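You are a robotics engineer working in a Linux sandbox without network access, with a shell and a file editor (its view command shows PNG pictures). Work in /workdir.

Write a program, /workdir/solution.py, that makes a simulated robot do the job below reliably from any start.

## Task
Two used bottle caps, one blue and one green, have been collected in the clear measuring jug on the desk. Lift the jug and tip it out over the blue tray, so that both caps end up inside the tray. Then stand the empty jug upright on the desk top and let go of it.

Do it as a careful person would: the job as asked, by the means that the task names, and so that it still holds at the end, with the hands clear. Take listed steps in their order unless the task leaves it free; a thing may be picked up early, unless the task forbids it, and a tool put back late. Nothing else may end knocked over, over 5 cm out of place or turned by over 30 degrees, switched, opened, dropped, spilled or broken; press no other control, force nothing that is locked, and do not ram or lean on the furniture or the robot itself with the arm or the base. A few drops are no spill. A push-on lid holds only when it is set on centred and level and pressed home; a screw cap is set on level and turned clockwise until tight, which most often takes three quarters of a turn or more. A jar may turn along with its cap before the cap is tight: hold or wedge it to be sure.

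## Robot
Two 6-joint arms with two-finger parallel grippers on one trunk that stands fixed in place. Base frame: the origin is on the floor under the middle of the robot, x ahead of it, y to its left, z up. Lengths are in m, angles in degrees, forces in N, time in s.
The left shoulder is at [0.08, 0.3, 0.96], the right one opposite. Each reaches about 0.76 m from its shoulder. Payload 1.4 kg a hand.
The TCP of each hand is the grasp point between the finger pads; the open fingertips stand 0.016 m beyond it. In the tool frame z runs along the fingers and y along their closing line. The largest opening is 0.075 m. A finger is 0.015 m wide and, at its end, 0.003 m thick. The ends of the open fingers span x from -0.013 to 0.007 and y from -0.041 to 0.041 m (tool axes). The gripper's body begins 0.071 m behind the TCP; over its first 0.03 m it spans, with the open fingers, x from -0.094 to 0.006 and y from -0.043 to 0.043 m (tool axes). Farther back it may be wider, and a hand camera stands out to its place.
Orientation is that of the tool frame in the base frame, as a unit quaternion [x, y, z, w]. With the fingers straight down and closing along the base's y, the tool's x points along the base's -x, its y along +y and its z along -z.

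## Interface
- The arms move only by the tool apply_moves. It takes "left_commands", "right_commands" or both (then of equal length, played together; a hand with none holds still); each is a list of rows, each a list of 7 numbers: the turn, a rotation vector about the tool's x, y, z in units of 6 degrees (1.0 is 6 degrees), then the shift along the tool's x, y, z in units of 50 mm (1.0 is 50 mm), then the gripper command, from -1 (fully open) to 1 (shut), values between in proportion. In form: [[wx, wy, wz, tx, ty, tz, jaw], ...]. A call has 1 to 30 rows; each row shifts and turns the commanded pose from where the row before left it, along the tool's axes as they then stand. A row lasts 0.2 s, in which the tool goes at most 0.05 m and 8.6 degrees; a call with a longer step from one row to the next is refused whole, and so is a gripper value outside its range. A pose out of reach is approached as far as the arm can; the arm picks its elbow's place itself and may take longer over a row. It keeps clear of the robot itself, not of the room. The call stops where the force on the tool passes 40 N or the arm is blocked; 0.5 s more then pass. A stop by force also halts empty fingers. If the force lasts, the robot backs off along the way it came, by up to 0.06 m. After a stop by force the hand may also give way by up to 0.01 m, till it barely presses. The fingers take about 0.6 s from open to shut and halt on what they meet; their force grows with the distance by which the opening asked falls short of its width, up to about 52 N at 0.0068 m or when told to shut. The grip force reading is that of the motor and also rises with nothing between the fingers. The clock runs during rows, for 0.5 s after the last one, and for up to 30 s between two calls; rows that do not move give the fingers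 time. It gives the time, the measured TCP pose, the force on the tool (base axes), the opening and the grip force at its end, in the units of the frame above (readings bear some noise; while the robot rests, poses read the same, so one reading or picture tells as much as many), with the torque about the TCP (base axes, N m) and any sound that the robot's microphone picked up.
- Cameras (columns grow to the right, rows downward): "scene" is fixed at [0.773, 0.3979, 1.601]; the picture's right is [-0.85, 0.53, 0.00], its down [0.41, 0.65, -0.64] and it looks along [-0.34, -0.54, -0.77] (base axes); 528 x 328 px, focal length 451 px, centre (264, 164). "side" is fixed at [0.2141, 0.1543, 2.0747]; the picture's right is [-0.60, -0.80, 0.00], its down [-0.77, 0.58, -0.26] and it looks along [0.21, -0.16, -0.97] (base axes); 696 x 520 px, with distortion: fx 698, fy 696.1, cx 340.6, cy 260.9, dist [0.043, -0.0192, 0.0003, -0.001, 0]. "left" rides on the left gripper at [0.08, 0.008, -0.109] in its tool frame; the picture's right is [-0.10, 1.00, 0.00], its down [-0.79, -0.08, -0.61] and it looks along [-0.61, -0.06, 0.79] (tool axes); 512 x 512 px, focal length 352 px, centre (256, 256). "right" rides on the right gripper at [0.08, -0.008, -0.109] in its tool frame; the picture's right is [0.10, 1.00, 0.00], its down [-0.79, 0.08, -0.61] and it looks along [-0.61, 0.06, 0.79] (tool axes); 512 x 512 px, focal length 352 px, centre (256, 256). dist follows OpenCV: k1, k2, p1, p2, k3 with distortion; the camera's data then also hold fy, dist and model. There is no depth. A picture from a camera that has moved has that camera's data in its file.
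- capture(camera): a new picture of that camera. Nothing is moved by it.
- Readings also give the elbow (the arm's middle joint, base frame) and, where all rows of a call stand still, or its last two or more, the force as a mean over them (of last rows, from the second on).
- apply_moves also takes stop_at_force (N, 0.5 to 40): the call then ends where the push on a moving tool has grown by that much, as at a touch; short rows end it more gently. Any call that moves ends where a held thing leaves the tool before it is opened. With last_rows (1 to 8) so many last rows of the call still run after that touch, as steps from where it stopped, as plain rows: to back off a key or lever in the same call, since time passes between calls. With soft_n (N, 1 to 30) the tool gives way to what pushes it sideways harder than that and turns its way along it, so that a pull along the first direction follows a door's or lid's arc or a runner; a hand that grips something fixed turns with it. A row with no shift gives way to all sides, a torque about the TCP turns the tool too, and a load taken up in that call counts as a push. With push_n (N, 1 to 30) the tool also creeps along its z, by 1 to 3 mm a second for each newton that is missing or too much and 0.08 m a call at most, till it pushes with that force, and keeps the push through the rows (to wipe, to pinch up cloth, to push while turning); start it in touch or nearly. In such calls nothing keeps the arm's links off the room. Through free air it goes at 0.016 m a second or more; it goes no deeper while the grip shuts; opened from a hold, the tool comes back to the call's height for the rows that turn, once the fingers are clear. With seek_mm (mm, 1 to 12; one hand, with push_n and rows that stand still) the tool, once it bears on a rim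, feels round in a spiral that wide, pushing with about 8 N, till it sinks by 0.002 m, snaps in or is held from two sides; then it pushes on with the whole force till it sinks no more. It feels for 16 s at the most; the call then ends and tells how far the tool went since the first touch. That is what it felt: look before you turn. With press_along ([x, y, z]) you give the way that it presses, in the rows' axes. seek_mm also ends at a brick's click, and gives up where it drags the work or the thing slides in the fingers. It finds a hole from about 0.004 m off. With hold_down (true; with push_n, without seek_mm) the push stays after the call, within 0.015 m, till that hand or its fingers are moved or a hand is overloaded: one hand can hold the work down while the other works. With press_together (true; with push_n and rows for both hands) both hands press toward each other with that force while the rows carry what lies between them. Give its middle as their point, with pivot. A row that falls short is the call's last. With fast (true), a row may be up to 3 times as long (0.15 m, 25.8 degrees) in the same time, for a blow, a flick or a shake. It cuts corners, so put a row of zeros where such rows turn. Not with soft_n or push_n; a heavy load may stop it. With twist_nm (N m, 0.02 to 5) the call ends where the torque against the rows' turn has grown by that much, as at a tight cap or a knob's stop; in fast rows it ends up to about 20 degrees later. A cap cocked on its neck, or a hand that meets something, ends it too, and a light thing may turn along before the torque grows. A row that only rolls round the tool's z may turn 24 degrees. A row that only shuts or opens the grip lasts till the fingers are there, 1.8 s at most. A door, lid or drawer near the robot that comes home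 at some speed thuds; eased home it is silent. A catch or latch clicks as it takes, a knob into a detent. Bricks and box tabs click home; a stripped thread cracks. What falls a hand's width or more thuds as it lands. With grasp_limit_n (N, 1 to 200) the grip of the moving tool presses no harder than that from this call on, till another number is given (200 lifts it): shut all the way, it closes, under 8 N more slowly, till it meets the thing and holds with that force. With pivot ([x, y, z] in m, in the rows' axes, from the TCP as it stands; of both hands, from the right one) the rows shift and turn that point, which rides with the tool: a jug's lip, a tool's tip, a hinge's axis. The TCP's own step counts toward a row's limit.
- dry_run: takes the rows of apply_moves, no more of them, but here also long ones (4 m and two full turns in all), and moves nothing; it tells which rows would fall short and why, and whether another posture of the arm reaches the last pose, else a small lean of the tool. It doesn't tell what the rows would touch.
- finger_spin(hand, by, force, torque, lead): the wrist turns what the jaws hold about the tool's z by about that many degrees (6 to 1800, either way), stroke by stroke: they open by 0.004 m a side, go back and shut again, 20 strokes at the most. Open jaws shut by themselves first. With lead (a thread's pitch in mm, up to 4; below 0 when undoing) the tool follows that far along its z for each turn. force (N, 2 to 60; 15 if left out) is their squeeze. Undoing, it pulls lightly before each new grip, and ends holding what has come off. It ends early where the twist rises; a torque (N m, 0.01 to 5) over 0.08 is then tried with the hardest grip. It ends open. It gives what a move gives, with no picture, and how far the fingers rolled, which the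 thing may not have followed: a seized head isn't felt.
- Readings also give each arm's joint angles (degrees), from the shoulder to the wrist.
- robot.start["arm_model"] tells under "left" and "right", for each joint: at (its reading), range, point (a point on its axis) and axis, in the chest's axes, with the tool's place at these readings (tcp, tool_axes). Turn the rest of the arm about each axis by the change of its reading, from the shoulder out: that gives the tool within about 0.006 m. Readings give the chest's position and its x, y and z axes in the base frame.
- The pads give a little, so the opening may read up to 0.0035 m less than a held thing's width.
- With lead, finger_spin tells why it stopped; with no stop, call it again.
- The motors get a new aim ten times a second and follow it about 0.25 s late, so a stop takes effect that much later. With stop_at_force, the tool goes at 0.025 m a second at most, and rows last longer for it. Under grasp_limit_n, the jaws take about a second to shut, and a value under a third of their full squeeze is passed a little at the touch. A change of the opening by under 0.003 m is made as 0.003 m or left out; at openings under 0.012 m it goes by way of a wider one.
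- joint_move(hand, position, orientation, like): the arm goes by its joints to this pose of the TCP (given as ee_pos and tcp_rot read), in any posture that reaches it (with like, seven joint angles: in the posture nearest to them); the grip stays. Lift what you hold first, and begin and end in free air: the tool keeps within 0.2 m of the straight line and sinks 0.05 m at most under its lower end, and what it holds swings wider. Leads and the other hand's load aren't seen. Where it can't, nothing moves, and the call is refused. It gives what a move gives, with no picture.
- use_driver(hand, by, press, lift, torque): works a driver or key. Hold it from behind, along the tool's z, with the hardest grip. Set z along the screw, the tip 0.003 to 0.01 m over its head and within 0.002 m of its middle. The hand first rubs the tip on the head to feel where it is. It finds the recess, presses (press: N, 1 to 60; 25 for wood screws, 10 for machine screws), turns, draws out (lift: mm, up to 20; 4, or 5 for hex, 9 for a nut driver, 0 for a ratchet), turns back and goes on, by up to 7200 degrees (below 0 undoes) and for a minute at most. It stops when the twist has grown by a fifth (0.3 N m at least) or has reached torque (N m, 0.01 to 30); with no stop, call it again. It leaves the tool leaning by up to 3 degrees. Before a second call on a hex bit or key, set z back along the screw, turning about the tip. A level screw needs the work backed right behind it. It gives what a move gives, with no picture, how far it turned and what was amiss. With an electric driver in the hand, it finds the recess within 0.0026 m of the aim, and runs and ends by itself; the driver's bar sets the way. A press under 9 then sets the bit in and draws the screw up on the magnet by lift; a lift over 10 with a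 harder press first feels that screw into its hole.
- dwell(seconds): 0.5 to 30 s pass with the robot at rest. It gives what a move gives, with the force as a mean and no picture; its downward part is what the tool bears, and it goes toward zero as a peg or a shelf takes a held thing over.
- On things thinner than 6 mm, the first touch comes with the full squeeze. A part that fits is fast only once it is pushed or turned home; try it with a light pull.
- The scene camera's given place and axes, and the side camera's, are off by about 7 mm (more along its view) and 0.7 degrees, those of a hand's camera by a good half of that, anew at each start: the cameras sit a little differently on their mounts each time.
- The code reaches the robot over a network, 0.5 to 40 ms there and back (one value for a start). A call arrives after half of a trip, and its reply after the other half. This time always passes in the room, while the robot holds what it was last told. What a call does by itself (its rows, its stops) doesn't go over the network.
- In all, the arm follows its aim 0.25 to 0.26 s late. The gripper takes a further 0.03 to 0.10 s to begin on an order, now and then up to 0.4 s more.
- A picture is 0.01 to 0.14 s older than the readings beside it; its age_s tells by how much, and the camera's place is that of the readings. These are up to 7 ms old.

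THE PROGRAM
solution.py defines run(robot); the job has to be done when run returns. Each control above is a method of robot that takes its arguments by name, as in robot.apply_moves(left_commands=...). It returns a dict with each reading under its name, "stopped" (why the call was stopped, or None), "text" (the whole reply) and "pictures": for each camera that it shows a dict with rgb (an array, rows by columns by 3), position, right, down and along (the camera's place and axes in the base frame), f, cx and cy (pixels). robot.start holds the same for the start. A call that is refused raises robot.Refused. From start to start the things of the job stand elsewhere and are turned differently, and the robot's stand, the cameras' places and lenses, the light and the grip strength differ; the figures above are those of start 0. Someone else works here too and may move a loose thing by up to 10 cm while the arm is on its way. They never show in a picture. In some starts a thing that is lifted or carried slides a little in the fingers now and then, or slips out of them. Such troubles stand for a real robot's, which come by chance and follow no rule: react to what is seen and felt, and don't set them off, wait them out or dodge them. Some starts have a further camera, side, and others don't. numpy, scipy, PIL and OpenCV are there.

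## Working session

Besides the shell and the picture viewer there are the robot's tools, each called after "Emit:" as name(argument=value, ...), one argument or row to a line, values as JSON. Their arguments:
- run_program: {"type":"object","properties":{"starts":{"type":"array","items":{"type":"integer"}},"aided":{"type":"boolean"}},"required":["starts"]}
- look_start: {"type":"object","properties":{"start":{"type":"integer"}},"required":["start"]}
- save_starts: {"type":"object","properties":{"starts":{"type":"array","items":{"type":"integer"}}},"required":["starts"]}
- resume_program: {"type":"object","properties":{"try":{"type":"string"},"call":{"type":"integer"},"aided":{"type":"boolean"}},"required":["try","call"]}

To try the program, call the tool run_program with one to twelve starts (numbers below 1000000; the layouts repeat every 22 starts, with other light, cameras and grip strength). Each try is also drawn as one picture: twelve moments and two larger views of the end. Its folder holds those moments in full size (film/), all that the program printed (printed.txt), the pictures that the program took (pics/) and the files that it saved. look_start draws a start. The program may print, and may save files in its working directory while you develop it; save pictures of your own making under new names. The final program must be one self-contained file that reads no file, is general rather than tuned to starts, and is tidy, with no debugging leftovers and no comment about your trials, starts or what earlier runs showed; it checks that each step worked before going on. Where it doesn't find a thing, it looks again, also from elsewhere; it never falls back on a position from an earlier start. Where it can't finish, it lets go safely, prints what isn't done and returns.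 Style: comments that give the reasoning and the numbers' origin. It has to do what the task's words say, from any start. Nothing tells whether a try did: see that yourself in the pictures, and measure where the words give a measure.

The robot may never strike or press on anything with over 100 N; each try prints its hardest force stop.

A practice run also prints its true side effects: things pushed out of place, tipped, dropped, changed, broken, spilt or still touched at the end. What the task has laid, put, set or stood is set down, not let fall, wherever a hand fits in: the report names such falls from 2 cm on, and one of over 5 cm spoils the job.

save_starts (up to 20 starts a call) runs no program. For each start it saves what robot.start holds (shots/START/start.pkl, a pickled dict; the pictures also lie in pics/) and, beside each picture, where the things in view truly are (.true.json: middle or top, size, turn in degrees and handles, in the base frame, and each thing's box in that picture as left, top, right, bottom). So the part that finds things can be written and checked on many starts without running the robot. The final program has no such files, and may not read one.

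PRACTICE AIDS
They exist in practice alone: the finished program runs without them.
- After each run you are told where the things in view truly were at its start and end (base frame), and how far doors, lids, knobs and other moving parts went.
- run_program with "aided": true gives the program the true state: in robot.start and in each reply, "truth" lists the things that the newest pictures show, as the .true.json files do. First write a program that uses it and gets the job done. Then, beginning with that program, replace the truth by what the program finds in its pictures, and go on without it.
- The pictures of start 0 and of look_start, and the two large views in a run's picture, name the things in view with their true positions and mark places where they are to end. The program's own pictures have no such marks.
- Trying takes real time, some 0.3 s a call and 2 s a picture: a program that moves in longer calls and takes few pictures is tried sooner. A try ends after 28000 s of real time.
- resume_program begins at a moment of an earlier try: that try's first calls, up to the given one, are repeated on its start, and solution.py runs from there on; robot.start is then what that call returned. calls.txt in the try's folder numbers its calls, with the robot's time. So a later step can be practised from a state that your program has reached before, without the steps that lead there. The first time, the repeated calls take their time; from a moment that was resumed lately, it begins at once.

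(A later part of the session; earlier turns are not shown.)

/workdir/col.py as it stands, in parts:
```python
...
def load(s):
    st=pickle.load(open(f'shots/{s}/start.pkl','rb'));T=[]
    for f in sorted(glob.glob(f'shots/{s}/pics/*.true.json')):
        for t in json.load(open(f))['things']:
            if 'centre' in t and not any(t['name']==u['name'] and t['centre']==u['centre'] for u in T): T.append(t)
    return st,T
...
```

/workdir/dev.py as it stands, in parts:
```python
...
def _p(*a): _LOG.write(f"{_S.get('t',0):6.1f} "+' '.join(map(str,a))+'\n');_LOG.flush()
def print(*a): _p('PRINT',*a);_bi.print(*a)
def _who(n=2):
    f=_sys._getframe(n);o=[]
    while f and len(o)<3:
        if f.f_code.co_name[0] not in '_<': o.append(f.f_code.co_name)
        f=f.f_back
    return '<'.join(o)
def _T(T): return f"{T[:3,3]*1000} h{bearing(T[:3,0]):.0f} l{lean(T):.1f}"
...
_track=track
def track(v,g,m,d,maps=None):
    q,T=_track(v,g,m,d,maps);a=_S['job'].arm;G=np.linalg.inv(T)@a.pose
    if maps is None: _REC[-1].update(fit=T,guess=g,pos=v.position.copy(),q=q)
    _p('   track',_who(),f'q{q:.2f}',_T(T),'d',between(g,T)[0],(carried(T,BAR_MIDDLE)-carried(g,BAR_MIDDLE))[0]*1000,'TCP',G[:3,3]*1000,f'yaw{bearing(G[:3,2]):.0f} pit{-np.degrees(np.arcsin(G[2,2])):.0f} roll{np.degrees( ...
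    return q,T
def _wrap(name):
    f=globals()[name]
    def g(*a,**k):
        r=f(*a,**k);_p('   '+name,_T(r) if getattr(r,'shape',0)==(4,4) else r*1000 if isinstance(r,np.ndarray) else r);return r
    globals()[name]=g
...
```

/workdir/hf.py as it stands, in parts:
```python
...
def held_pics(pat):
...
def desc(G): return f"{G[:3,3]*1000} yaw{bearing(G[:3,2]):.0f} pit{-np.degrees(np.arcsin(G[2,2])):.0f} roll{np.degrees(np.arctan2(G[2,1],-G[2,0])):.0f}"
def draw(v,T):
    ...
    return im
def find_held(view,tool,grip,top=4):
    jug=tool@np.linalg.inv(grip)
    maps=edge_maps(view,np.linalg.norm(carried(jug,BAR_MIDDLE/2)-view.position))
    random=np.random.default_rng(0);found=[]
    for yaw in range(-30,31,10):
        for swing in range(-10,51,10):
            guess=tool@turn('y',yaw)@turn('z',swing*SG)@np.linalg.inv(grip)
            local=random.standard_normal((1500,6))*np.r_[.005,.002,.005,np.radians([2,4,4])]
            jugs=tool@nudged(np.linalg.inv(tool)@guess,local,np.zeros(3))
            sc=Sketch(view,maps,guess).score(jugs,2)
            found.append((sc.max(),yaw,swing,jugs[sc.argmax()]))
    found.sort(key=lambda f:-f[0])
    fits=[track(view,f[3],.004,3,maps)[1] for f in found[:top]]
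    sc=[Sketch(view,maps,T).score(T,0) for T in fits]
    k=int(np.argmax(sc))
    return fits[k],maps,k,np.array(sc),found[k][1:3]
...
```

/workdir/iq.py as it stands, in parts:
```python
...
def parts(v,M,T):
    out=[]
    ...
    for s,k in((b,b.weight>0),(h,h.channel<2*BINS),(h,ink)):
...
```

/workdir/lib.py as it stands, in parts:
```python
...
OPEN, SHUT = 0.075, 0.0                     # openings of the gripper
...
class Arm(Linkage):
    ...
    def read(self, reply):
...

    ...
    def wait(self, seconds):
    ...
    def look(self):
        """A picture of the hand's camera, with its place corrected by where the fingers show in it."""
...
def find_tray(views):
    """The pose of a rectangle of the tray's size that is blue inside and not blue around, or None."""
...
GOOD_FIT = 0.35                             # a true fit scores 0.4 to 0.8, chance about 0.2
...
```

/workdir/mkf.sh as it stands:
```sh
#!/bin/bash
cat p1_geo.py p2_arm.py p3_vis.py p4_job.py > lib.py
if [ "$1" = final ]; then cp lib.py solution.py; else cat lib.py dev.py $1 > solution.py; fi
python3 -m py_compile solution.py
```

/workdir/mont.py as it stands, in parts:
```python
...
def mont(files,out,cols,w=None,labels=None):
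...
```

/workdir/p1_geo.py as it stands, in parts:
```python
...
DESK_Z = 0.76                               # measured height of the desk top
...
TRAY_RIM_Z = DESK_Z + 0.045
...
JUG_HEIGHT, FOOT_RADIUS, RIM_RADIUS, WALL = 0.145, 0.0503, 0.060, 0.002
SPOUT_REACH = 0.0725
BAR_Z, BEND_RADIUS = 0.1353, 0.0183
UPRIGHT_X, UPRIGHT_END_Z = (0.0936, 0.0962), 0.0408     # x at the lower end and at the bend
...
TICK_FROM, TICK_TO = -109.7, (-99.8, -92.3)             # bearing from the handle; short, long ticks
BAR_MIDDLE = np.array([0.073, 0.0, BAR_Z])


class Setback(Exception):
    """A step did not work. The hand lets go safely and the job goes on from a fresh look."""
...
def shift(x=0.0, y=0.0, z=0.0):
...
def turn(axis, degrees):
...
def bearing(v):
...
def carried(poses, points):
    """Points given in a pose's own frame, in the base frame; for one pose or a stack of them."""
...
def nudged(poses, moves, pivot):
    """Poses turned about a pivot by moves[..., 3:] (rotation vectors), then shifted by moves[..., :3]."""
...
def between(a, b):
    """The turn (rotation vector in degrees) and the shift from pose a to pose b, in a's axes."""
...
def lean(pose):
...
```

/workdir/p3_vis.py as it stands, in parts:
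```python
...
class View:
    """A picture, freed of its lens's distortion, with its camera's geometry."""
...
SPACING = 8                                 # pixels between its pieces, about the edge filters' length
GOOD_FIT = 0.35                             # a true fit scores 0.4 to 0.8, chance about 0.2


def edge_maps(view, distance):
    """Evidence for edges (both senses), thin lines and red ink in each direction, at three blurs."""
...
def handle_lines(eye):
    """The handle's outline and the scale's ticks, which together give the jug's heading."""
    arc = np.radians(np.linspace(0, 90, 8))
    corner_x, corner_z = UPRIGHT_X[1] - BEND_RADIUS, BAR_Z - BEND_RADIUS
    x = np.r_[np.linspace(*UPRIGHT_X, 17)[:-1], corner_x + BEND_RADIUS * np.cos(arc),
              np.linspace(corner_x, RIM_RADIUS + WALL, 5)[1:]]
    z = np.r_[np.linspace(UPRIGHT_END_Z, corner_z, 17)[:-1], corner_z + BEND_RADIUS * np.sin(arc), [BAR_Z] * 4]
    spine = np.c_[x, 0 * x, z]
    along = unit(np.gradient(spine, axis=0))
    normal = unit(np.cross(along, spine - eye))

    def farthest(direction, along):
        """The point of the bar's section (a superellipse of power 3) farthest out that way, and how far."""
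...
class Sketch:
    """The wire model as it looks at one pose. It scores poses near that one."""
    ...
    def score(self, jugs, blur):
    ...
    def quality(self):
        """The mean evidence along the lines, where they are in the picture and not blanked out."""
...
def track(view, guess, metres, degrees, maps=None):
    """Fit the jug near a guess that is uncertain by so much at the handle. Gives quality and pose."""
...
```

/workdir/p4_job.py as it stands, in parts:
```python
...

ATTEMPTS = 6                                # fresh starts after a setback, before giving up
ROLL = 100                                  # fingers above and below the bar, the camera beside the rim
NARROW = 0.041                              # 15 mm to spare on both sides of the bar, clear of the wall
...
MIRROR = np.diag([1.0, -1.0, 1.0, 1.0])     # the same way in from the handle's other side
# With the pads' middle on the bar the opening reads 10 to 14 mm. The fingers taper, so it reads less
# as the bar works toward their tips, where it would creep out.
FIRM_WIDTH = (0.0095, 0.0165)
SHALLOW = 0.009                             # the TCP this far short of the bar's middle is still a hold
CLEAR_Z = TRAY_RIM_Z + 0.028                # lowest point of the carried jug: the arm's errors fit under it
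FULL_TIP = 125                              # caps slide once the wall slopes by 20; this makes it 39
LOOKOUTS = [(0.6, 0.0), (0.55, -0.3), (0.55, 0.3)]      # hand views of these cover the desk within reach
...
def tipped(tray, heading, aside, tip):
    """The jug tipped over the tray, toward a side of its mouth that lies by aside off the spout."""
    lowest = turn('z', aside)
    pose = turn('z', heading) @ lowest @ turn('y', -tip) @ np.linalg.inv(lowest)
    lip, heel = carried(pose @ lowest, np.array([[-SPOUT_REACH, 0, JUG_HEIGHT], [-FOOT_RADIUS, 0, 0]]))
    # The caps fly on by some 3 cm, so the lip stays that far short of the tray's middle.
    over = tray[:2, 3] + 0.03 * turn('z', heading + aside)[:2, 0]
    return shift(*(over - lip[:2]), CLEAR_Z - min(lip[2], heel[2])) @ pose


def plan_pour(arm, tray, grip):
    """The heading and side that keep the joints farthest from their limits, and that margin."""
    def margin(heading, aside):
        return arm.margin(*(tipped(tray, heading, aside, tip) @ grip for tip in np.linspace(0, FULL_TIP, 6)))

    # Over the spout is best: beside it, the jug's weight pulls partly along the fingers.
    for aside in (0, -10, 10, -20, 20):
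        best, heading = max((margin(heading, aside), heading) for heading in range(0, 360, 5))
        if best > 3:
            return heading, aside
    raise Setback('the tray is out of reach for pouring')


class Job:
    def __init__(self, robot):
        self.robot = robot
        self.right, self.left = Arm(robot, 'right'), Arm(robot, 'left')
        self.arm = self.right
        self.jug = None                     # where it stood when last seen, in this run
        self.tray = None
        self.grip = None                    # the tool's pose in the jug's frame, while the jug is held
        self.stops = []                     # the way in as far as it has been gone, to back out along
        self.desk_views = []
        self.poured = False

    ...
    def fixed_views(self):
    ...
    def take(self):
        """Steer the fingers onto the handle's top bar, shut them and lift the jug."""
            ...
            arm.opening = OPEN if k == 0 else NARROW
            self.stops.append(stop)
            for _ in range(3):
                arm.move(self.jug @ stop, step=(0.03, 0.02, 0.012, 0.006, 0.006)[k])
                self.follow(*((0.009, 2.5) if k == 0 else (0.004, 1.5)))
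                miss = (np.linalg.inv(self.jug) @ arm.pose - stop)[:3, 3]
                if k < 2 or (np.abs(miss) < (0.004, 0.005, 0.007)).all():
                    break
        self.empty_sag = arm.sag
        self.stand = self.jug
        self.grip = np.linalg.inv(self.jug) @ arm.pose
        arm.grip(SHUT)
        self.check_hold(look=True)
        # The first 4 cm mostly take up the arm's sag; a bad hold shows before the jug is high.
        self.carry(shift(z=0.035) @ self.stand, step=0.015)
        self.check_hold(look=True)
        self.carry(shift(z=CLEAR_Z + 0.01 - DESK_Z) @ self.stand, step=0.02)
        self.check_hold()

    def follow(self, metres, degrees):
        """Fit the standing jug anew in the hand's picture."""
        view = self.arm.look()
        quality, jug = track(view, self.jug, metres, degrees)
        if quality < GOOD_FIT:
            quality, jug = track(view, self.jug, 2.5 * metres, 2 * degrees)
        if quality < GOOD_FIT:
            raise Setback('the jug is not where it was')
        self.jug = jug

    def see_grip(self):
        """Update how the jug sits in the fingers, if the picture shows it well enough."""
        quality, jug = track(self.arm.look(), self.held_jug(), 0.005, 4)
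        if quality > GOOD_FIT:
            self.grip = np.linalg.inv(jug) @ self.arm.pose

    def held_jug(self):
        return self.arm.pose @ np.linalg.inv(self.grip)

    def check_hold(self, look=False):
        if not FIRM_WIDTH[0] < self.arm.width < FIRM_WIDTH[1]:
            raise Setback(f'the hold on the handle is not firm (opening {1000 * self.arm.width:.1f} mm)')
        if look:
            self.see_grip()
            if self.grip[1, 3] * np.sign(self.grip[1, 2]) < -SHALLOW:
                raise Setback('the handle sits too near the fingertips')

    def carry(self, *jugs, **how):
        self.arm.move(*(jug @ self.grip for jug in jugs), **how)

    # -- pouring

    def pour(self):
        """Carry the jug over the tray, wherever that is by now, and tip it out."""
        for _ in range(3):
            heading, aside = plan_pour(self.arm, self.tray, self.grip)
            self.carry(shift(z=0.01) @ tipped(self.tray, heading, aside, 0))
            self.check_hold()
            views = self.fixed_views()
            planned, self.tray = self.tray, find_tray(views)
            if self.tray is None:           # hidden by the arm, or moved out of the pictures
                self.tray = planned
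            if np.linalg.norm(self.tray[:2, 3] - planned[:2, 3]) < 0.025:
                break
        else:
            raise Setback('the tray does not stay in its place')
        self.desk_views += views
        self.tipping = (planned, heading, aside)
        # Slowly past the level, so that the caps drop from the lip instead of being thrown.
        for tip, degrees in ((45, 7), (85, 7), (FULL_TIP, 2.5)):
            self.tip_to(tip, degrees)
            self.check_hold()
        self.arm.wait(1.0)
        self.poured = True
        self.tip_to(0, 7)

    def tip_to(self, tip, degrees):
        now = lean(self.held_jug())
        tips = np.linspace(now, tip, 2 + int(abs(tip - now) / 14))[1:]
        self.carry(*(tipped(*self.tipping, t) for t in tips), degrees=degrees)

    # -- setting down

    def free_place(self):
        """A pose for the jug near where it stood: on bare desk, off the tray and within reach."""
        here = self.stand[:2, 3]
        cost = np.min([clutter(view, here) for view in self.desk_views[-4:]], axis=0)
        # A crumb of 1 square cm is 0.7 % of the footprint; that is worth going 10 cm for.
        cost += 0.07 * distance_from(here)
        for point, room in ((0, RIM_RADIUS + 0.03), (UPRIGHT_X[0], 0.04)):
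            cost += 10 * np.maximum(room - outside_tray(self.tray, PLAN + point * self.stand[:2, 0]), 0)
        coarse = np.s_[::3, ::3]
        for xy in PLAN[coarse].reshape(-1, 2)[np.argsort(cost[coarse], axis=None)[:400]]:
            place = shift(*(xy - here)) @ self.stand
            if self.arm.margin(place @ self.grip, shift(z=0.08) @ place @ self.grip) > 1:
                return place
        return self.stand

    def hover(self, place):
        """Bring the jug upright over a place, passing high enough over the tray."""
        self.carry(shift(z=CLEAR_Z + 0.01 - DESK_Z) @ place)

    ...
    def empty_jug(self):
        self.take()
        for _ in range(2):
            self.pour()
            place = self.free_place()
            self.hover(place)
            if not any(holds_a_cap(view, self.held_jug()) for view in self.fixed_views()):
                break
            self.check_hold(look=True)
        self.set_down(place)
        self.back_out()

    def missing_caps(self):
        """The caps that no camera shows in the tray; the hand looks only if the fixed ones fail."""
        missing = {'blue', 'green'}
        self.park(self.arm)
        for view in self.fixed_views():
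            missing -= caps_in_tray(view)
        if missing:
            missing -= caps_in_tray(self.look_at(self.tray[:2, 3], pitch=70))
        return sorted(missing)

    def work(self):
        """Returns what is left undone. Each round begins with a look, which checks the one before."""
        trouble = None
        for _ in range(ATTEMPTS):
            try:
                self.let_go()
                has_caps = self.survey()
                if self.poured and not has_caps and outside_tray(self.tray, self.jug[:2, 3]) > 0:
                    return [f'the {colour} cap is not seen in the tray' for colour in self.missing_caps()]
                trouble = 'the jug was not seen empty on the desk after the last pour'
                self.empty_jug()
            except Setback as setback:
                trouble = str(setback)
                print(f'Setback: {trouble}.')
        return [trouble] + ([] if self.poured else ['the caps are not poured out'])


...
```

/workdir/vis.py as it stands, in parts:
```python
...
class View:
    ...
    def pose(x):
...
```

Emit:
resume_program(
  try="runs/014_start46",
  call=55,
)

```text
start 46: the program ran to its end; ended at 90 s after 2 calls; force stops 0; side effects: jug is still touched; picture: runs/019_start46/film.png
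truly, at the start (base frame, m): measuring jug middle [0.721, 0.036, 0.833], turned -90.0 degrees; plastic tray middle [0.482, -0.022, 0.782], turned 77.0 degrees; used bottle cap middle [0.74, 0.03, 0.77], turned -90.0 degrees; used bottle cap middle [0.7, 0.07, 0.771], turned -90.0 degrees; plaster flake middle [0.659, 0.088, 0.761], turned -90.0 degrees; plaster flake middle [0.698, 0.038, 0.76], turned -13.0 degrees; kitchen scale middle [0.69, -0.62, 0.919], turned -90.0 degrees
truly, at the end (base frame, m): measuring jug middle [0.558, -0.116, 0.93], turned -30.0 degrees; plastic tray middle [0.482, -0.022, 0.782], turned 77.0 degrees; used bottle cap middle [0.553, -0.085, 0.87], turned -52.0 degrees; used bottle cap middle [0.513, -0.098, 0.87], turned 20.0 degrees; grey desk top [0.78, 0.5, 0.76], turned -90.0 degrees; plaster flake middle [0.698, 0.038, 0.761], turned -13.0 degrees; plaster flake middle [0.659, 0.088, 0.761], turned -90.0 degrees; plaster flake middle [0.787, 0.063, 0.761], turned 141.0 degrees; plaster flake middle [0.732, 0.103, 0.761], turned 64.0 degrees; hand soap bottle pump middle [1.0, -0.075, 0.918], slid to -0.0 (shut 0.0, open 0.013); plaster flake middle [0.845, 0.097, 0.761], turned -142.0 degrees; lid middle [0.99, 0.03, 0.999], turned -90.0 degrees; hand soap bottle middle [1.0, -0.085, 0.828], turned -90.0 degrees; cleaner bottle middle [0.99, 0.03, 0.884], turned -90.0 degrees
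truly, parts that move: hand soap bottle pump slides from 0 (shut) to 13 (open) mm: -0 at the start, -0 to -0 on the way, -0 at the end; green spray bottle trigger turns from 0 (shut) to 20 (open) degrees: -0 at the start, -0 to -0 on the way, -0 at the end
```

Emit:
resume_program(
  try="runs/014_start46",
  call=54,
)

```text
start 46: the program ran to its end; ended at 87 s after 2 calls; force stops 0; side effects: jug is still touched; picture: runs/020_start46/film.png
truly, at the start (base frame, m): measuring jug middle [0.721, 0.036, 0.833], turned -90.0 degrees; plastic tray middle [0.482, -0.022, 0.782], turned 77.0 degrees; used bottle cap middle [0.74, 0.03, 0.77], turned -90.0 degrees; used bottle cap middle [0.7, 0.07, 0.771], turned -90.0 degrees; plaster flake middle [0.659, 0.088, 0.761], turned -90.0 degrees; plaster flake middle [0.698, 0.038, 0.76], turned -13.0 degrees; kitchen scale middle [0.69, -0.62, 0.919], turned -90.0 degrees
truly, at the end (base frame, m): measuring jug middle [0.723, 0.029, 0.91], turned -80.0 degrees; plastic tray middle [0.482, -0.022, 0.782], turned 77.0 degrees; used bottle cap middle [0.735, 0.05, 0.847], turned -102.0 degrees; used bottle cap middle [0.703, 0.064, 0.848], turned -36.0 degrees; grey desk top [0.78, 0.5, 0.76], turned -90.0 degrees; plaster flake middle [0.698, 0.038, 0.761], turned -13.0 degrees; plaster flake middle [0.787, 0.063, 0.761], turned 141.0 degrees; plaster flake middle [0.732, 0.103, 0.761], turned 64.0 degrees; plaster flake middle [0.659, 0.088, 0.761], turned -90.0 degrees; lid middle [0.99, 0.03, 0.999], turned -90.0 degrees; plaster flake middle [0.845, 0.097, 0.761], turned -142.0 degrees; hand soap bottle pump middle [1.0, -0.075, 0.918], slid to -0.0 (shut 0.0, open 0.013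); cleaner bottle middle [0.99, 0.03, 0.884], turned -90.0 degrees; hand soap bottle middle [1.0, -0.085, 0.828], turned -90.0 degrees; green spray bottle trigger middle [0.959, 0.32, 0.911], turned to -0.0 degrees (shut 0.0, open 20.0); spray head middle [0.953, 0.337, 0.857], turned 110.0 degrees
truly, parts that move: hand soap bottle pump slides from 0 (shut) to 13 (open) mm: -0 at the start, -0 to -0 on the way, -0 at the end; green spray bottle trigger turns from 0 (shut) to 20 (open) degrees: -0 at the start, -0 to -0 on the way, -0 at the end
```

```bash
cd /workdir && python3 - <<'E'
s=open('p3_vis.py').read()
s+='''

def find_held(view, tool, grip, first_grip):
    """Fit the jug at the fingers, also if it has turned in them since. Gives quality and pose."""
    last = tool @ np.linalg.inv(grip)
    maps = edge_maps(view, np.linalg.norm(carried(last, BAR_MIDDLE / 2) - view.position))
    random = np.random.default_rng(0)

    def fit(guess):
        # The handle lies behind the glass here and hardly shows, so all the lines count as one.
        jug = track(view, guess, 0.004, 3, maps)[1]
        sketch = Sketch(view, maps, jug)
        return sketch.score(jug, 0), sketch.quality(), jug

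    fits = [fit(last)]
    spin, move = between(last @ grip, fits[0][2] @ grip)
    if fits[0][1] > GOOD_HELD_FIT and np.linalg.norm(spin) < 3 and np.linalg.norm(move) < 0.003:
        return fits[0][1:]
    # It can twist between the pads, and swing down about them or with its bend sliding over them.
    rough, spread = [], np.r_[0.005, 0.002, 0.005, np.radians([2, 4, 4])]
    for pivot in (shift(*first_grip[:3, 3]), shift(*BEND_CENTRE)):
        for twist in range(-20, 21, 10):
            for swing in range(-10, 51, 10):
                held = (np.linalg.inv(first_grip) @ pivot @ turn('z', twist) @ turn('y', -swing)
                        @ np.linalg.inv(pivot))
                jugs = tool @ nudged(held, spread * random.standard_normal((1500, 6)), np.zeros(3))
                scores = Sketch(view, maps, tool @ held).score(jugs, 2)
                rough.append((scores.max(), jugs[scores.argmax()]))
    fits += [fit(jug) for _, jug in sorted(rough, key=lambda found: -found[0])[:5]]
    return max(fits, key=lambda found: found[0])[1:]
'''
s=s.replace('''GOOD_FIT = 0.35                             # a true fit scores 0.4 to 0.8, chance about 0.2
''','''GOOD_FIT = 0.35                             # a true fit scores 0.45 to 0.85, chance about 0.2
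GOOD_HELD_FIT = 0.4
''')
s=s.replace('''    corner_x, corner_z = UPRIGHT_X[1] - BEND_RADIUS, BAR_Z - BEND_RADIUS
''','''    corner_x, _, corner_z = BEND_CENTRE
''')
open('p3_vis.py','w').write(s)
s=open('p1_geo.py').read()
s=s.replace('''BAR_MIDDLE = np.array([0.073, 0.0, BAR_Z])
''','''BAR_MIDDLE = np.array([0.073, 0.0, BAR_Z])
BEND_CENTRE = np.array([UPRIGHT_X[1] - BEND_RADIUS, 0.0, BAR_Z - BEND_RADIUS])
''')
open('p1_geo.py','w').write(s)
s=open('hf.py').read()
a=s.index('def find_held');s=s[:a]
s+='''def extra():
    P=held_pics('runs/014_start46');_,v0,_,_=P[-1];G0=np.linalg.inv(np.linalg.inv(P[-1][2])@[e for e in pickle.load(open('runs/014_start46/log.pkl','rb')) if 'see_grip' in e['who']][-1]['fit'])
    e=[e for e in pickle.load(open('runs/014_start46/log.pkl','rb')) if 'see_grip' in e['who']][-1];off=(e['pos']-np.array(e['pic']['position']))@v0.axes.T
    out=[]
    for d in ('019','020'):
        p,q,w,pic=pickle.load(open(f'runs/{d}_start46/pic.pkl','rb'));T=shift(*p);T[:3,:3]=Rotation.from_quat(q).as_matrix();v=View(pic);v.position+=off@v.axes
        out.append((f'{d} 99s w{w*1000:.1f}',v,T,G0))
    return out
if __name__=='__main__':
    P=held_pics('runs/014_start4[67]')+held_pics('runs/017_start5[89]')+held_pics('runs/017_start6[0367]')+extra()
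    P=[p for i,p in enumerate(P) if float(p[0].split()[1][:-1])>39.5 and not p[0].startswith('46 84')]
    ims=[];lab=[]
    for name,v,tool,G0 in P:
        t=time.time();q,T=find_held(v,tool,G0,G0);M=edge_maps(v,.1)
        print(name,f'q{q:.2f}',desc(np.linalg.inv(T)@tool),parts(v,M,T),f'{time.time()-t:.1f}s')
        ims.append(draw(v,T));lab.append(name)
    mont(ims,'v/a.png',4,400,lab)
'''
open('hf.py','w').write(s)
E
./mkf.sh; python3 hf.py
```

```text
46 41s w19.2 q0.69 [ 77.2  -3.3 135.5] yaw83 pit2 roll124 0.68/119 0.73/38 0.00/0 4.9s
46 81s w11.1 q0.72 [ 74.1  -3.2 134.1] yaw78 pit-3 roll97 0.80/117 0.45/62 0.91/37 4.3s
47 53s w9.9 q0.70 [ 70.7  -5.5 134. ] yaw71 pit-3 roll92 0.79/125 0.41/67 0.95/29 4.3s
58 59s w10.6 q0.50 [ 72.   -4.  135.2] yaw74 pit-3 roll94 0.60/129 0.16/75 0.90/31 4.2s
59 57s w10.6 q0.65 [ 71.7  -4.3 134.1] yaw72 pit-3 roll94 0.69/121 0.44/66 0.90/28 3.8s
60 60s w9.9 q0.70 [ 69.   -6.7 134.8] yaw73 pit-3 roll91 0.75/126 0.39/56 0.91/49 4.1s
63 60s w9.9 q0.64 [ 71.9  -4.8 135.1] yaw70 pit-3 roll91 0.74/121 0.35/72 0.91/34 5.1s
66 56s w13.3 q0.64 [ 79.9  -5.6 133.5] yaw75 pit2 roll114 0.68/112 0.55/53 0.60/3 4.7s
67 57s w9.9 q0.67 [ 69.6  -5.8 133.5] yaw71 pit-3 roll90 0.70/121 0.41/60 0.92/43 5.1s
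67 77s w9.2 q0.67 [ 70.8 -11.4 134.1] yaw73 pit-2 roll88 0.70/131 0.43/65 0.92/46 5.2s
019 99s w10.8 q0.58 [ 74.9  -4.6 133.9] yaw70 pit-3 roll96 0.72/121 0.23/72 0.89/29 4.9s
020 99s w11.1 q0.72 [ 73.9  -3.2 134.2] yaw78 pit-3 roll97 0.82/121 0.41/61 0.90/36 2.1s
```

View /workdir/v/a.png

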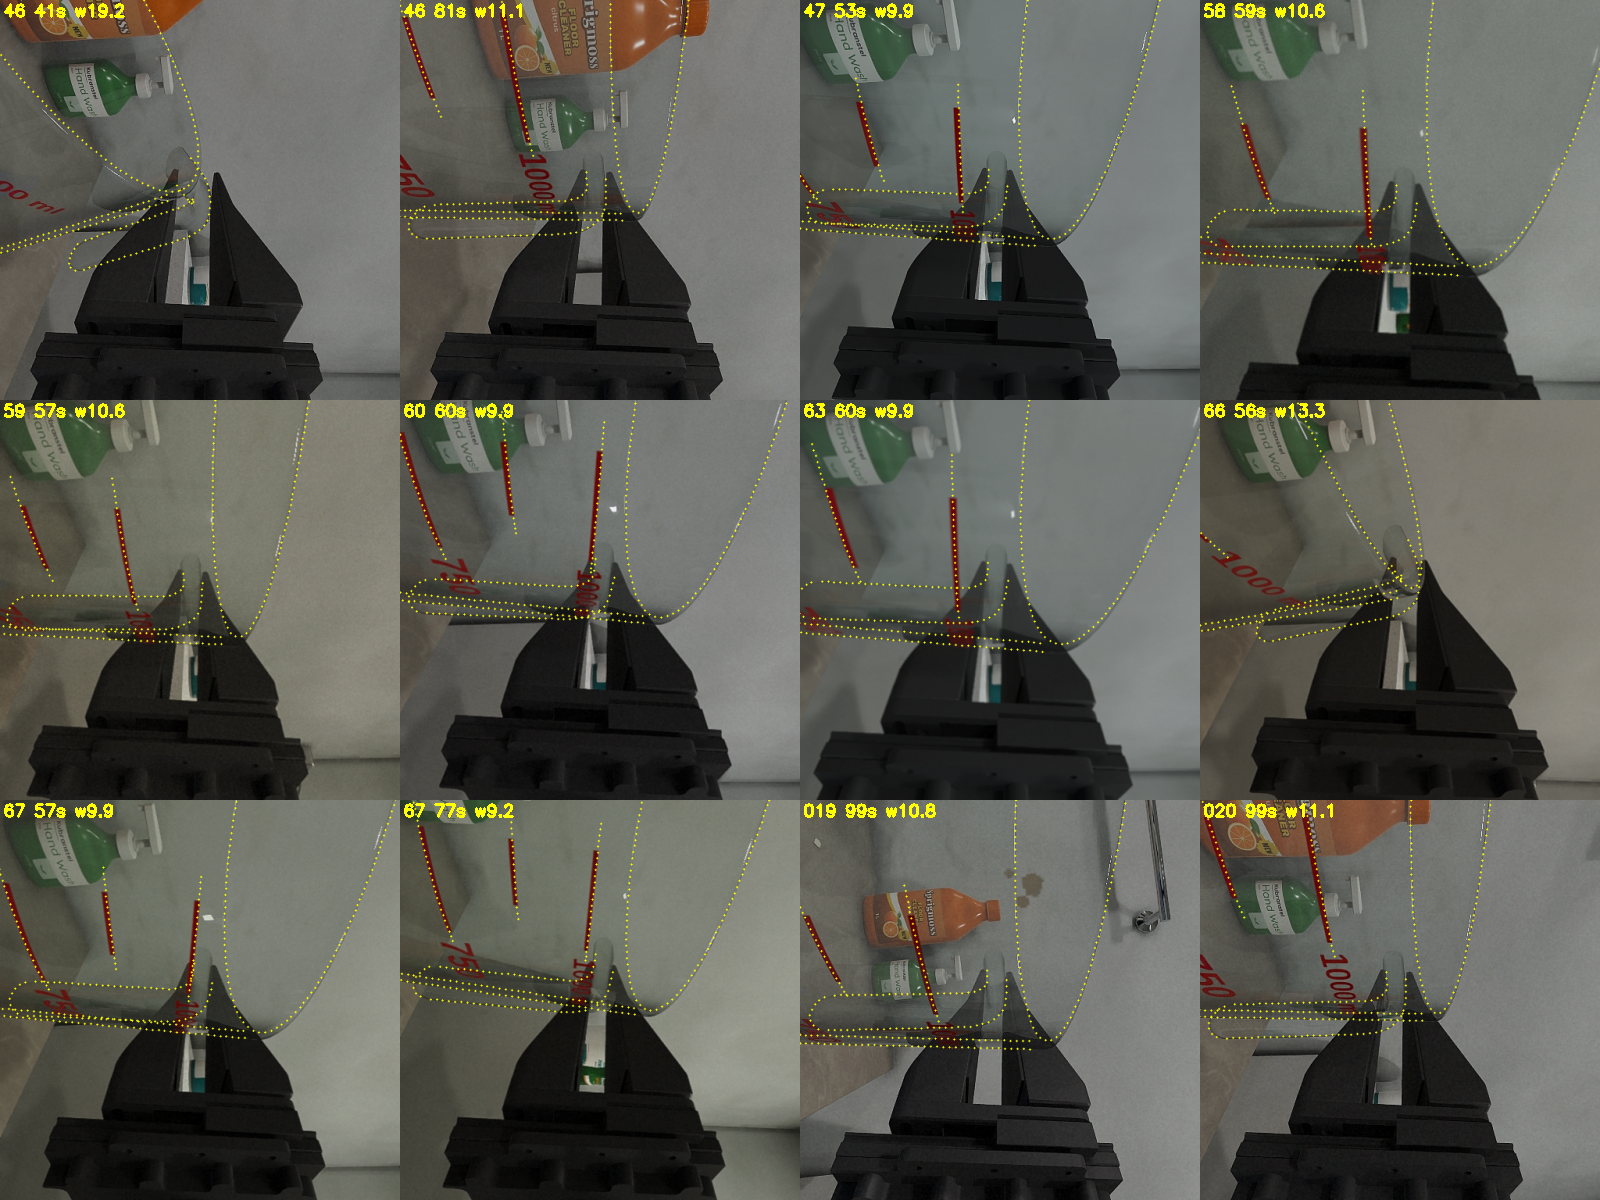

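```bash
cd /workdir && python3 - <<'E'
s=open('p4_job.py').read()
def rep(a,b):
    global s
    assert s.count(a)==1,(s.count(a),a)
    s=s.replace(a,b)
def between_(a,b,new):
    global s
    i=s.index(a);j=s.index(b,i);s=s[:i]+new+s[j:]
rep("ATTEMPTS = 6 ","ATTEMPTS = 8 ")
between_("# With the pads' middle on the bar","FULL_TIP =",'''# The bar and the start of the bend hold the fingers 9 to 14 mm apart. Less is the bar's edge alone
# between their tips, more is the bar cocked between the pads.
FIRM_WIDTH = (0.0088, 0.0165)
SHALLOW = 0.009                             # with the TCP this far short of it, half the bar is still held
WRIST_ROOM = 15                             # how far the wrist can roll on beyond ROLL, to undo a swing
# A jug that comes loose swings down on the lower finger until its heel, the edge of the foot across
# from the handle, hangs right below it. It is carried high enough to touch nothing even then.
HEEL = np.array([-FOOT_RADIUS, 0.0, 0.0])
HANG, FULL_SWING = np.linalg.norm(BAR_MIDDLE - HEEL), 43
CLEAR_Z = TRAY_RIM_Z + 0.028                # lowest point of the carried jug: the arm's errors fit under it
CARRY_LIFT = CLEAR_Z + HANG - BAR_Z - DESK_Z
''')
rep('''np.array([[-SPOUT_REACH, 0, JUG_HEIGHT], [-FOOT_RADIUS, 0, 0]]))
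''','''np.array([[-SPOUT_REACH, 0, JUG_HEIGHT], HEEL]))
    low = min(lip[2], heel[2]) if tip > FULL_SWING else carried(pose, BAR_MIDDLE)[0, 2] - HANG
''')
rep("CLEAR_Z - min(lip[2], heel[2])) @ pose","CLEAR_Z - low) @ pose")
rep("for aside in (0, -10, 10, -20, 20):","for aside in (0, -10, 10, -20, 20, -30, 30):")
rep('''        self.stops = []                     # the way in''','''        self.first_grip = None              # the same as it was when the fingers shut
        self.swing = 0                      # how far the jug hangs tipped from what grip says
        self.stand = None                   # where it was taken from
        self.empty_sag = None
        self.tipping = None                 # the plan of a pour that is under way
        self.stops = []                     # the way in''')
between_("        self.empty_sag = arm.sag\n","    def follow(",'''        self.stand, self.empty_sag = self.jug, arm.sag
        self.grip = self.first_grip = np.linalg.inv(self.jug) @ arm.pose
        arm.grip(SHUT)
        self.check_hold()
        # The first 35 mm mostly take up the arm's sag under the load, which is then allowed for.
        self.carry(shift(z=0.035) @ self.stand, step=0.015)
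        self.carry(shift(z=CARRY_LIFT) @ self.stand, step=0.02)
        self.check_hold()

''')
between_("    def see_grip(","    def carry(",'''    def see_grip(self):
        """Look how the jug sits in the fingers by now."""
        if self.arm.width < EMPTY_WIDTH:
            raise Setback('the jug is not in the fingers')
        quality, jug = find_held(self.arm.look(), self.arm.pose, self.grip, self.first_grip)
        if quality < GOOD_HELD_FIT:
            self.swing = FULL_SWING         # not knowing, assume the worst
            return
        self.grip = np.linalg.inv(jug) @ self.arm.pose
        self.swing = lean(self.first_grip @ np.linalg.inv(self.grip))
        if self.swing > WRIST_ROOM:         # then the hand stays level, and the desk has to right the jug
            self.grip[:3, :3] = self.first_grip[:3, :3]
        else:
            self.swing = 0

    def held_jug(self):
        return self.arm.pose @ np.linalg.inv(self.grip)

    def check_hold(self):
        """Small slides are allowed for; after a large one the jug is set down and taken anew."""
        self.see_grip()
        if self.swing:
            raise Setback('the jug no longer sits square in the fingers')
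        if not FIRM_WIDTH[0] < self.arm.width < FIRM_WIDTH[1]:
            raise Setback(f'the hold on the handle is not firm (opening {1000 * self.arm.width:.1f} mm)')
        if self.grip[1, 3] * np.sign(self.grip[1, 2]) < -SHALLOW:
            raise Setback('the handle sits too near the fingertips')

''')
rep("SHALLOW = 0.009 ","EMPTY_WIDTH = 0.003\nSHALLOW = 0.009 ")
between_("    def pour(self):","    # -- setting down",'''    def pour(self):
        """Carry the jug over the tray, wherever that is by now, and tip it out."""
        for _ in range(3):
            planned = (self.tray, *plan_pour(self.arm, self.tray, self.grip))
            self.carry(tipped(*planned, 0))
            self.check_hold()
            views = self.fixed_views()
            tray = find_tray(views)         # None where the arm hides too much of it
            if tray is None or np.linalg.norm(tray[:2, 3] - self.tray[:2, 3]) < 0.025:
                break
            self.tray = tray
        else:
            raise Setback('the tray does not stay in its place')
        self.desk_views += views
        self.tipping = ((self.tray, *plan_pour(self.arm, self.tray, self.grip)), self.grip)
        self.poured = True
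        for tip in (45, 85):
            self.tip_to(tip)
            self.check_hold()
        # Slowly past the level, so that the caps drop from the lip instead of being thrown.
        self.tip_to(FULL_TIP, degrees=2.5)
        self.arm.wait(1.0)

    def tip_to(self, tip, degrees=7.0):
        planned, grip = self.tipping
        now = lean(self.arm.pose @ np.linalg.inv(grip))
        tips = np.linspace(now, tip, 2 + int(abs(tip - now) / 14))[1:]
        self.arm.move(*(tipped(*planned, t) @ grip for t in tips), degrees=degrees)

''')
rep("shift(z=0.08) @ place @ self.grip","shift(z=CARRY_LIFT) @ place @ self.grip")
between_("    def hover(self","    def missing_caps(",'''    def rocked(self, place, swing):
        """The hand's pose, still level, when the jug stands on its heel there and is tipped so far."""
        hand = place @ self.grip
        hand[:3, 3] = (place @ shift(*HEEL) @ turn('y', -swing) @ shift(*-HEEL) @ self.grip)[:3, 3]
        return hand

    def land(self, place):
        """Lower the jug until the desk bears it. One that has swung down is rocked upright on its heel."""
        arm = self.arm
        arc = [self.rocked(place, swing) for swing in np.linspace(self.swing, 0, 1 + int(self.swing / 5))]
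        if arm.pose[2, 3] > arc[0][2, 3] + 0.02:
            arm.move(shift(z=0.02) @ arc[0], step=0.015)
        arm.move(*arc, step=0.005, free=False)
        # Hand the weight over to the desk, then ask for 8 mm more at a time until the hand stays put.
        arm.sag = self.empty_sag
        for depth in 0.008 * np.arange(1, 7):
            before = arm.pose[2, 3]
            arm.move(shift(z=-depth) @ arc[-1], step=0.004, free=False)
            if before - arm.pose[2, 3] < 0.003:
                break

    def set_down(self):
        """Stand the jug on the desk, and open the fingers once it is seen to be upright."""
        if self.tipping is not None:
            self.tip_to(0)
            self.tipping = None
        place = self.stand
        if self.poured or np.linalg.norm(self.held_jug()[:2, 3] - place[:2, 3]) > 0.04:
            place = self.free_place()
            self.carry(shift(z=CARRY_LIFT) @ place)
        self.see_grip()
        for _ in range(3):
            self.land(place)
            self.see_grip()
            if not self.swing:
                break
        self.jug, self.grip = self.held_jug(), None
        self.arm.grip(NARROW)

    def back_out(self):
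        """Leave the handle the way the hand came."""
        stops, self.stops = self.stops[::-1], []
        if len(stops) > 2:
            quality, jug = track(self.arm.look(), self.jug, 0.005, 4)
            if quality > GOOD_FIT:
                self.jug = jug
            self.arm.move(*(self.jug @ stop for stop in stops[1:-2]), step=0.008)
        if stops:
            self.arm.move(*(self.jug @ stop for stop in stops[-2:]), step=0.02)

    def let_go(self):
        """Put down what is held and get the hand clear, after a pour as well as after a setback."""
        if self.grip is not None and self.arm.width < EMPTY_WIDTH:
            self.jug, self.grip, self.tipping, self.stops = self.held_jug(), None, None, []
            self.arm.sag = self.empty_sag
            self.arm.move(self.arm.pose @ shift(z=-0.06), step=0.015)
        if self.grip is not None:
            self.set_down()
        self.back_out()

    # -- the whole

''')
rep("                self.empty_jug()\n","                self.take()\n                self.pour()\n")
open('p4_job.py','w').write(s)
s=open('dev.py').read()
s=s.replace("def _wrap(name):",'''_fh=find_held
def find_held(v,tool,g,g0):
    q,T=_fh(v,tool,g,g0);G=np.linalg.inv(T)@tool;_REC[-1].update(fit=T,pos=v.position.copy(),q=q)
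    _p('   track',_who(),f'q{q:.2f}',_T(T),'TCP',G[:3,3]*1000,f'yaw{bearing(G[:3,2]):.0f} pit{-np.degrees(np.arcsin(G[2,2])):.0f} roll{np.degrees(np.arctan2(G[2,1],-G[2,0])):.0f} w{_S["job"].arm.width*1000:.1f}')
    return q,T
def _wrap(name):''')
s=s.replace("    q,T=_track(v,g,m,d,maps);a=","    q,T=_track(v,g,m,d,maps)\n    if 'find_held' in _who(): return q,T\n    a=")
open('dev.py','w').write(s)
E
./mkf.sh && echo ok
```

```text
ok
```

Emit:
run_program(
  starts=[46,67,66,52],
)

```text
start 46: the program ran to its end; ended at 85 s after 53 calls; force stops 0; side effects: none; picture: runs/021_start46/film.png
truly, at the start (base frame, m): measuring jug middle [0.721, 0.036, 0.833], turned -90.0 degrees; plastic tray middle [0.482, -0.022, 0.782], turned 77.0 degrees; used bottle cap middle [0.74, 0.03, 0.77], turned -90.0 degrees; used bottle cap middle [0.7, 0.07, 0.771], turned -90.0 degrees; plaster flake middle [0.659, 0.088, 0.761], turned -90.0 degrees; plaster flake middle [0.698, 0.038, 0.76], turned -13.0 degrees; kitchen scale middle [0.69, -0.62, 0.919], turned -90.0 degrees
truly, at the end (base frame, m): measuring jug middle [0.763, -0.033, 0.832], turned -89.0 degrees; plastic tray middle [0.482, -0.022, 0.782], turned 77.0 degrees; used bottle cap middle [0.522, 0.018, 0.769], turned -17.0 degrees; used bottle cap middle [0.404, -0.009, 0.769], turned -103.0 degrees; kitchen scale tare button middle [0.604, -0.675, 0.929], slid to -0.0 (shut 0.0, open 0.002); kitchen scale middle [0.69, -0.62, 0.919], turned -90.0 degrees
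truly, parts that move: hand soap bottle pump slides from 0 (shut) to 13 (open) mm: -0 at the start, -0 to -0 on the way, -0 at the end; kitchen scale tare button slides from 0 (shut) to 2 (open) mm: -0 at the start, -0 to -0 on the way, -0 at the end
Done: both caps are in the tray and the empty jug stands on the desk.

start 67: the program ran to its end; ended at 87 s after 51 calls; force stops 0; side effects: none; picture: runs/021_start67/film.png
truly, at the start (base frame, m): measuring jug middle [0.721, -0.014, 0.833], turned -90.0 degrees; plastic tray middle [0.445, 0.015, 0.782], turned -173.0 degrees; used bottle cap middle [0.74, -0.02, 0.77], turned -90.0 degrees; used bottle cap middle [0.7, 0.02, 0.771], turned -90.0 degrees; grey desk top [0.78, 0.45, 0.76], turned -90.0 degrees; plaster flake middle [0.659, 0.038, 0.761], turned -90.0 degrees; desk bin pedal middle [0.749, 0.52, 0.789], turned to -0.0 degrees (shut 0.0, open 10.0); plaster flake middle [0.698, -0.012, 0.76], turned -13.0 degrees
truly, at the end (base frame, m): measuring jug middle [0.748, -0.074, 0.832], turned -89.0 degrees; plastic tray middle [0.445, 0.015, 0.782], turned -173.0 degrees; used bottle cap middle [0.38, 0.058, 0.769], turned 16.0 degrees; used bottle cap middle [0.412, 0.095, 0.778], turned 36.0 degrees; grey desk top [0.78, 0.45, 0.76], turned -90.0 degrees; kitchen scale tare button middle [0.604, -0.725, 0.929], slid to -0.0 (shut 0.0, open 0.002)
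truly, parts that move: desk bin pedal turns from 0 (shut) to 10 (open) degrees: -0 at the start, -0 to -0 on the way, -0 at the end; hand soap bottle pump slides from 0 (shut) to 13 (open) mm: -0 at the start, -0 to -0 on the way, -0 at the end; kitchen scale tare button slides from 0 (shut) to 2 (open) mm: -0 at the start, -0 to -0 on the way, -0 at the end
Done: both caps are in the tray and the empty jug stands on the desk.

start 66: the program ran to its end; ended at 80 s after 49 calls; force stops 0; side effects: none; picture: runs/021_start66/film.png
truly, at the start (base frame, m): measuring jug middle [0.721, -0.014, 0.833], turned -90.0 degrees; plastic tray middle [0.452, -0.026, 0.782], turned -7.0 degrees; used bottle cap middle [0.74, -0.02, 0.77], turned -90.0 degrees; used bottle cap middle [0.7, 0.02, 0.771], turned -90.0 degrees; grey desk top [0.78, 0.45, 0.76], turned -90.0 degrees; plaster flake middle [0.659, 0.038, 0.761], turned -90.0 degrees; desk bin pedal middle [0.749, 0.52, 0.789], turned to -0.0 degrees (shut 0.0, open 10.0); plaster flake middle [0.732, 0.053, 0.761], turned 64.0 degrees; plaster flake middle [0.698, -0.012, 0.76], turned -13.0 degrees
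truly, at the end (base frame, m): measuring jug middle [0.75, -0.082, 0.832], turned -90.0 degrees; plastic tray middle [0.452, -0.026, 0.782], turned -7.0 degrees; used bottle cap middle [0.554, -0.026, 0.779], turned -50.0 degrees; used bottle cap middle [0.382, 0.012, 0.769], turned 122.0 degrees; grey desk top [0.78, 0.45, 0.76], turned -90.0 degrees; kitchen scale tare button middle [0.604, -0.725, 0.929], slid to -0.0 (shut 0.0, open 0.002)
truly, parts that move: desk bin pedal turns from 0 (shut) to 10 (open) degrees: -0 at the start, -0 to -0 on the way, -0 at the end; hand soap bottle pump slides from 0 (shut) to 13 (open) mm: -0 at the start, -0 to -0 on the way, -0 at the end; kitchen scale tare button slides from 0 (shut) to 2 (open) mm: -0 at the start, -0 to -0 on the way, -0 at the end
Done: both caps are in the tray and the empty jug stands on the desk.

start 52: the program ran to its end; ended at 78 s after 49 calls; force stops 0; side effects: none; picture: runs/021_start52/film.png
truly, at the start (base frame, m): measuring jug middle [0.499, -0.52, 0.833], turned -135.0 degrees; plastic tray middle [0.395, -0.308, 0.782], turned 60.0 degrees; used bottle cap middle [0.509, -0.537, 0.77], turned -135.0 degrees; used bottle cap middle [0.509, -0.481, 0.771], turned -135.0 degrees; grey desk top [0.87, -0.233, 0.76], turned -135.0 degrees; plaster flake middle [0.485, -0.502, 0.76], turned -58.0 degrees; plaster flake middle [0.493, -0.439, 0.761], turned -135.0 degrees; plaster flake middle [0.566, -0.548, 0.761], turned 96.0 degrees
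truly, at the end (base frame, m): measuring jug middle [0.462, -0.595, 0.832], turned -135.0 degrees; plastic tray middle [0.395, -0.308, 0.782], turned 60.0 degrees; used bottle cap middle [0.378, -0.264, 0.769], turned -104.0 degrees; used bottle cap middle [0.427, -0.28, 0.769], turned 75.0 degrees; grey desk top [0.87, -0.233, 0.76], turned -135.0 degrees; plaster flake middle [0.469, -0.463, 0.761], turned -168.0 degrees; plaster flake middle [0.493, -0.439, 0.761], turned -135.0 degrees; plaster flake middle [0.555, -0.48, 0.761], turned 19.0 degrees; plaster flake middle [0.566, -0.548, 0.761], turned 96.0 degrees
truly, parts that move: hand soap bottle pump slides from 0 (shut) to 13 (open) mm: -0 at the start, -0 to -0 on the way, -0 at the end; right desk drawer slides from 0 (shut) to 310 (open) mm: 0 at the start, 0 to 0 on the way, 0 at the end
Done: both caps are in the tray and the empty jug stands on the desk.
```

```bash
cd /workdir && cat > sm.py <<'E'
import sys,glob,re
for d in sorted(glob.glob(f'runs/{sys.argv[1]}*'),key=lambda d:(d[:8],int(d.split('start')[1].split('_')[0]))):
    L=open(d+'/trace.txt').read().split('\n')
    def q(k):
        v=[float(re.search(r' q(-?[\d.]+)',l).group(1)) for l in L if 'track '+k in l];return f'{min(v):.2f}'[1:] if v else '-'
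    g=[re.search(r'TCP \[(.*?)\] yaw(-?\d+).*roll(-?\d+) w([\d.]+)',l).groups() for l in L if 'track see_grip' in l]
    g=[(round(float(a.split()[0])),round(float(a.split()[1])),int(y),int(r),float(w)) for a,y,r,w in g];o=[]
    for k,x in enumerate(g):
        if k==0 or max(abs(a-b) for a,b in zip(x,last))>2: o.append(f'{k}:{x[0]},{x[1]}y{x[2]}r{x[3]}w{x[4]}');last=x
    print(d[5:],'F',q('follow'),'G',q('see_grip'),'B',q('back_out'),' '.join(o),[l[7:] for l in L if ('PRINT' in l and 'Done:' not in l) or ('!!' in l and 'None' not in l) or 'Error' in l] or '')
E
python3 sm.py 021; grep -E "move|PRINT|!!|see_grip" runs/021_start46/trace.txt | cut -c1-200 | sed -n 10,40p
```

```text
021_start46 F .56 G .65 B .62 0:74,-4y80r97w11.1 5:73,-5y76r95w10.5 
021_start52 F .46 G .57 B .53 0:75,-2y76r100w12.6 
021_start66 F .58 G .68 B .63 0:73,-2y80r100w12.3 4:75,-2y78r97w11.8 
021_start67 F .58 G .68 B .63 0:73,-3y82r100w12.5 1:73,-3y79r99w11.9 3:74,-4y73r94w10.6 5:69,-5y72r90w9.6 
  28.1    track see_grip<check_hold<take q0.69 [707.8  51.4 754.6] h-87 l5.0 TCP [ 74.3  -3.9 134.1] yaw80 pit-3 roll97 w11.1
  33.3 #22 move carry<take<work r [716.8 -17.4 924.8] err [ -1.3  -0.6 -22. ] [ 2.1  0.5 -2.8] sag [ 0.  -0.9 -0.9 -1.2 -0.4  0.7] m16 w11.1 F49.5
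  35.0 #23 move carry<take<work r [ 716.8  -17.4 1010.6] err [ 0.2 -0.8 -4.9] [ 0.9 -0.4 -1.3] sag [ 0.  -0.9 -0.9 -2.1 -0.2  1.2] m16 w11.1 F49.6
  35.0    track see_grip<check_hold<take q0.68 [714.4  44.9 866.2] h-92 l5.7 TCP [ 73.8  -3.9 134.1] yaw80 pit-3 roll97 w11.1
  38.9 #25 move carry<pour<work r [ 570.8 -184.7 1014.9] err [ 1.  -2.2  7.8] [-1.  -0.3 -0.2] sag [ 0.1 -0.6 -0.6 -2.   0.   1.1] m19 w11.1 F50.0
  38.9    track see_grip<check_hold<pour q0.71 [ 540.9 -120.7  888.6] h-60 l1.2 TCP [ 74.3  -4.1 133.4] yaw79 pit-3 roll97 w11.1
  42.8 #29 move tip_to<pour<work r [ 564.1 -148.7 1015.4] err [-0.6  2.3  1.4] [-0.2  0.2  0.7] sag [-0.  -0.6 -0.5 -2.1 -0.   0.4] m13 w11.1 F50.2
  42.8    track see_grip<check_hold<pour q0.71 [ 588.9 -175.2  868.5] h-55 l44.1 TCP [ 75.8  -3.8 133. ] yaw79 pit-3 roll97 w11.1
  46.0 #31 move tip_to<pour<work r [513.8 -76.9 978.3] err [-0.1  1.  -7.7] [0.3 1.3 1.2] sag [-0.  -0.8 -0.4 -2.4 -0.  -0.4] m2 w11.1 F50.3
  46.0    track see_grip<check_hold<pour q0.71 [ 585.5 -174.5  880.4] h-42 l83.3 TCP [ 75.4  -4.2 131.6] yaw79 pit-3 roll97 w11.1
  51.4    !! ['heard: thud'] None
  51.4 #33 move tip_to<pour<work r [457.    4.2 959.9] err [-0.5 -0.4  1.2] [ 0.2 -0.2  0.9] sag [ 0.  -0.6 -0.5 -2.3 -0.  -1.3] m4 w11.1 F49.8
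  57.3 #35 move tip_to<set_down<let_go r [ 584.  -177.2 1014.1] err [-1.2  2.7  1.7] [-0.6  0.5 -2.7] sag [-0.1 -0.5 -0.5 -1.7 -0.2  1.2] m20 w10.5 F50.9
  59.5 #36 move carry<set_down<let_go r [ 755.8  -84.9 1008.2] err [-0.2 -0.8 -8.2] [ 1.  -0.1 -0.3] sag [-0.1 -0.7 -0.9 -2.  -0.1  0.8] m14 w10.5 F50.0
  59.5    track see_grip<set_down<let_go q0.65 [749.7 -15.6 864.5] h-88 l3.9 TCP [ 73.3  -4.9 133.9] yaw76 pit-4 roll95 w10.5
  65.2 #38 move land<set_down<let_go r [755.2 -82.7 909.5] err [ 0.  -0.6 -3.7] [ 0.5  0.1 -0.5] sag [ 0.  -0.7 -1.1 -2.4 -0.3  0.9] m12 w10.5 F50.0
  66.5 #39 move land<set_down<let_go r [755.2 -82.7 889.5] err [-0.5  0.4  1.3] [ 0.  -0.1  0.1] sag [ 0.  -0.7 -1.1 -2.4 -0.3  0.9] m11 w10.5 F50.2
  67.7 #40 move land<set_down<let_go r [755.2 -82.7 881.5] err [ 1.5 -1.3  7. ] [-0.9 -0.   0.3] sag [-0.1  0.1 -0.3 -0.1  0.3 -0.1] m11 w10.5 F49.7
  67.7    track see_grip<set_down<let_go q0.65 [759.9 -19.5 750.9] h-92 l3.7 TCP [ 72.8  -3.9 133.3] yaw76 pit-3 roll95 w10.5
  73.2 #44 move back_out<let_go<work r [725.3 -85.8 890.8] err [ 0.7 -0.8 -2.6] [ 0.1  0.2 -0.1] sag [ 0.  -0.3 -0.  -0.  -0.   0. ] m21 w41.6 F0.0
  75.2 #45 move back_out<let_go<work r [633.6 -56.4 942.2] err [0.4 0.7 4.9] [-0.9  0.   0.1] sag [-0.  -0.2 -0.2  0.6  0.2  0.1] m16 w41.6 F0.1
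  77.3 #48 move travel<look_at<survey r [621.  -73.4 981. ] err [-1.2 -0.5  1. ] [ 0.2 -0.1 -0. ] sag [-0.   0.  -0.2  0.4  0.2  0.1] m19 w75.1 F0.1
  83.1 #50 move travel<park<missing_caps r [ 289.6 -460.5 1040. ] err [-1.2 -0.7  3.3] [-0.3 -0.4  0.2] sag [ 0.3  0.2  0.2  0.1 -0.1  0.2] m35 w75.1 F0.1
  85.1 #53 move travel<park<run r [ 289.6 -460.5 1040. ] err [ 0.7 -0.1 -5.9] [-0.   1.  -0.2] sag [ 0.3 -0.2 -0.1  0.2 -0.1  0.3] m35 w75.1 F0.2
  85.1 PRINT Done: both caps are in the tray and the empty jug stands on the desk.
```

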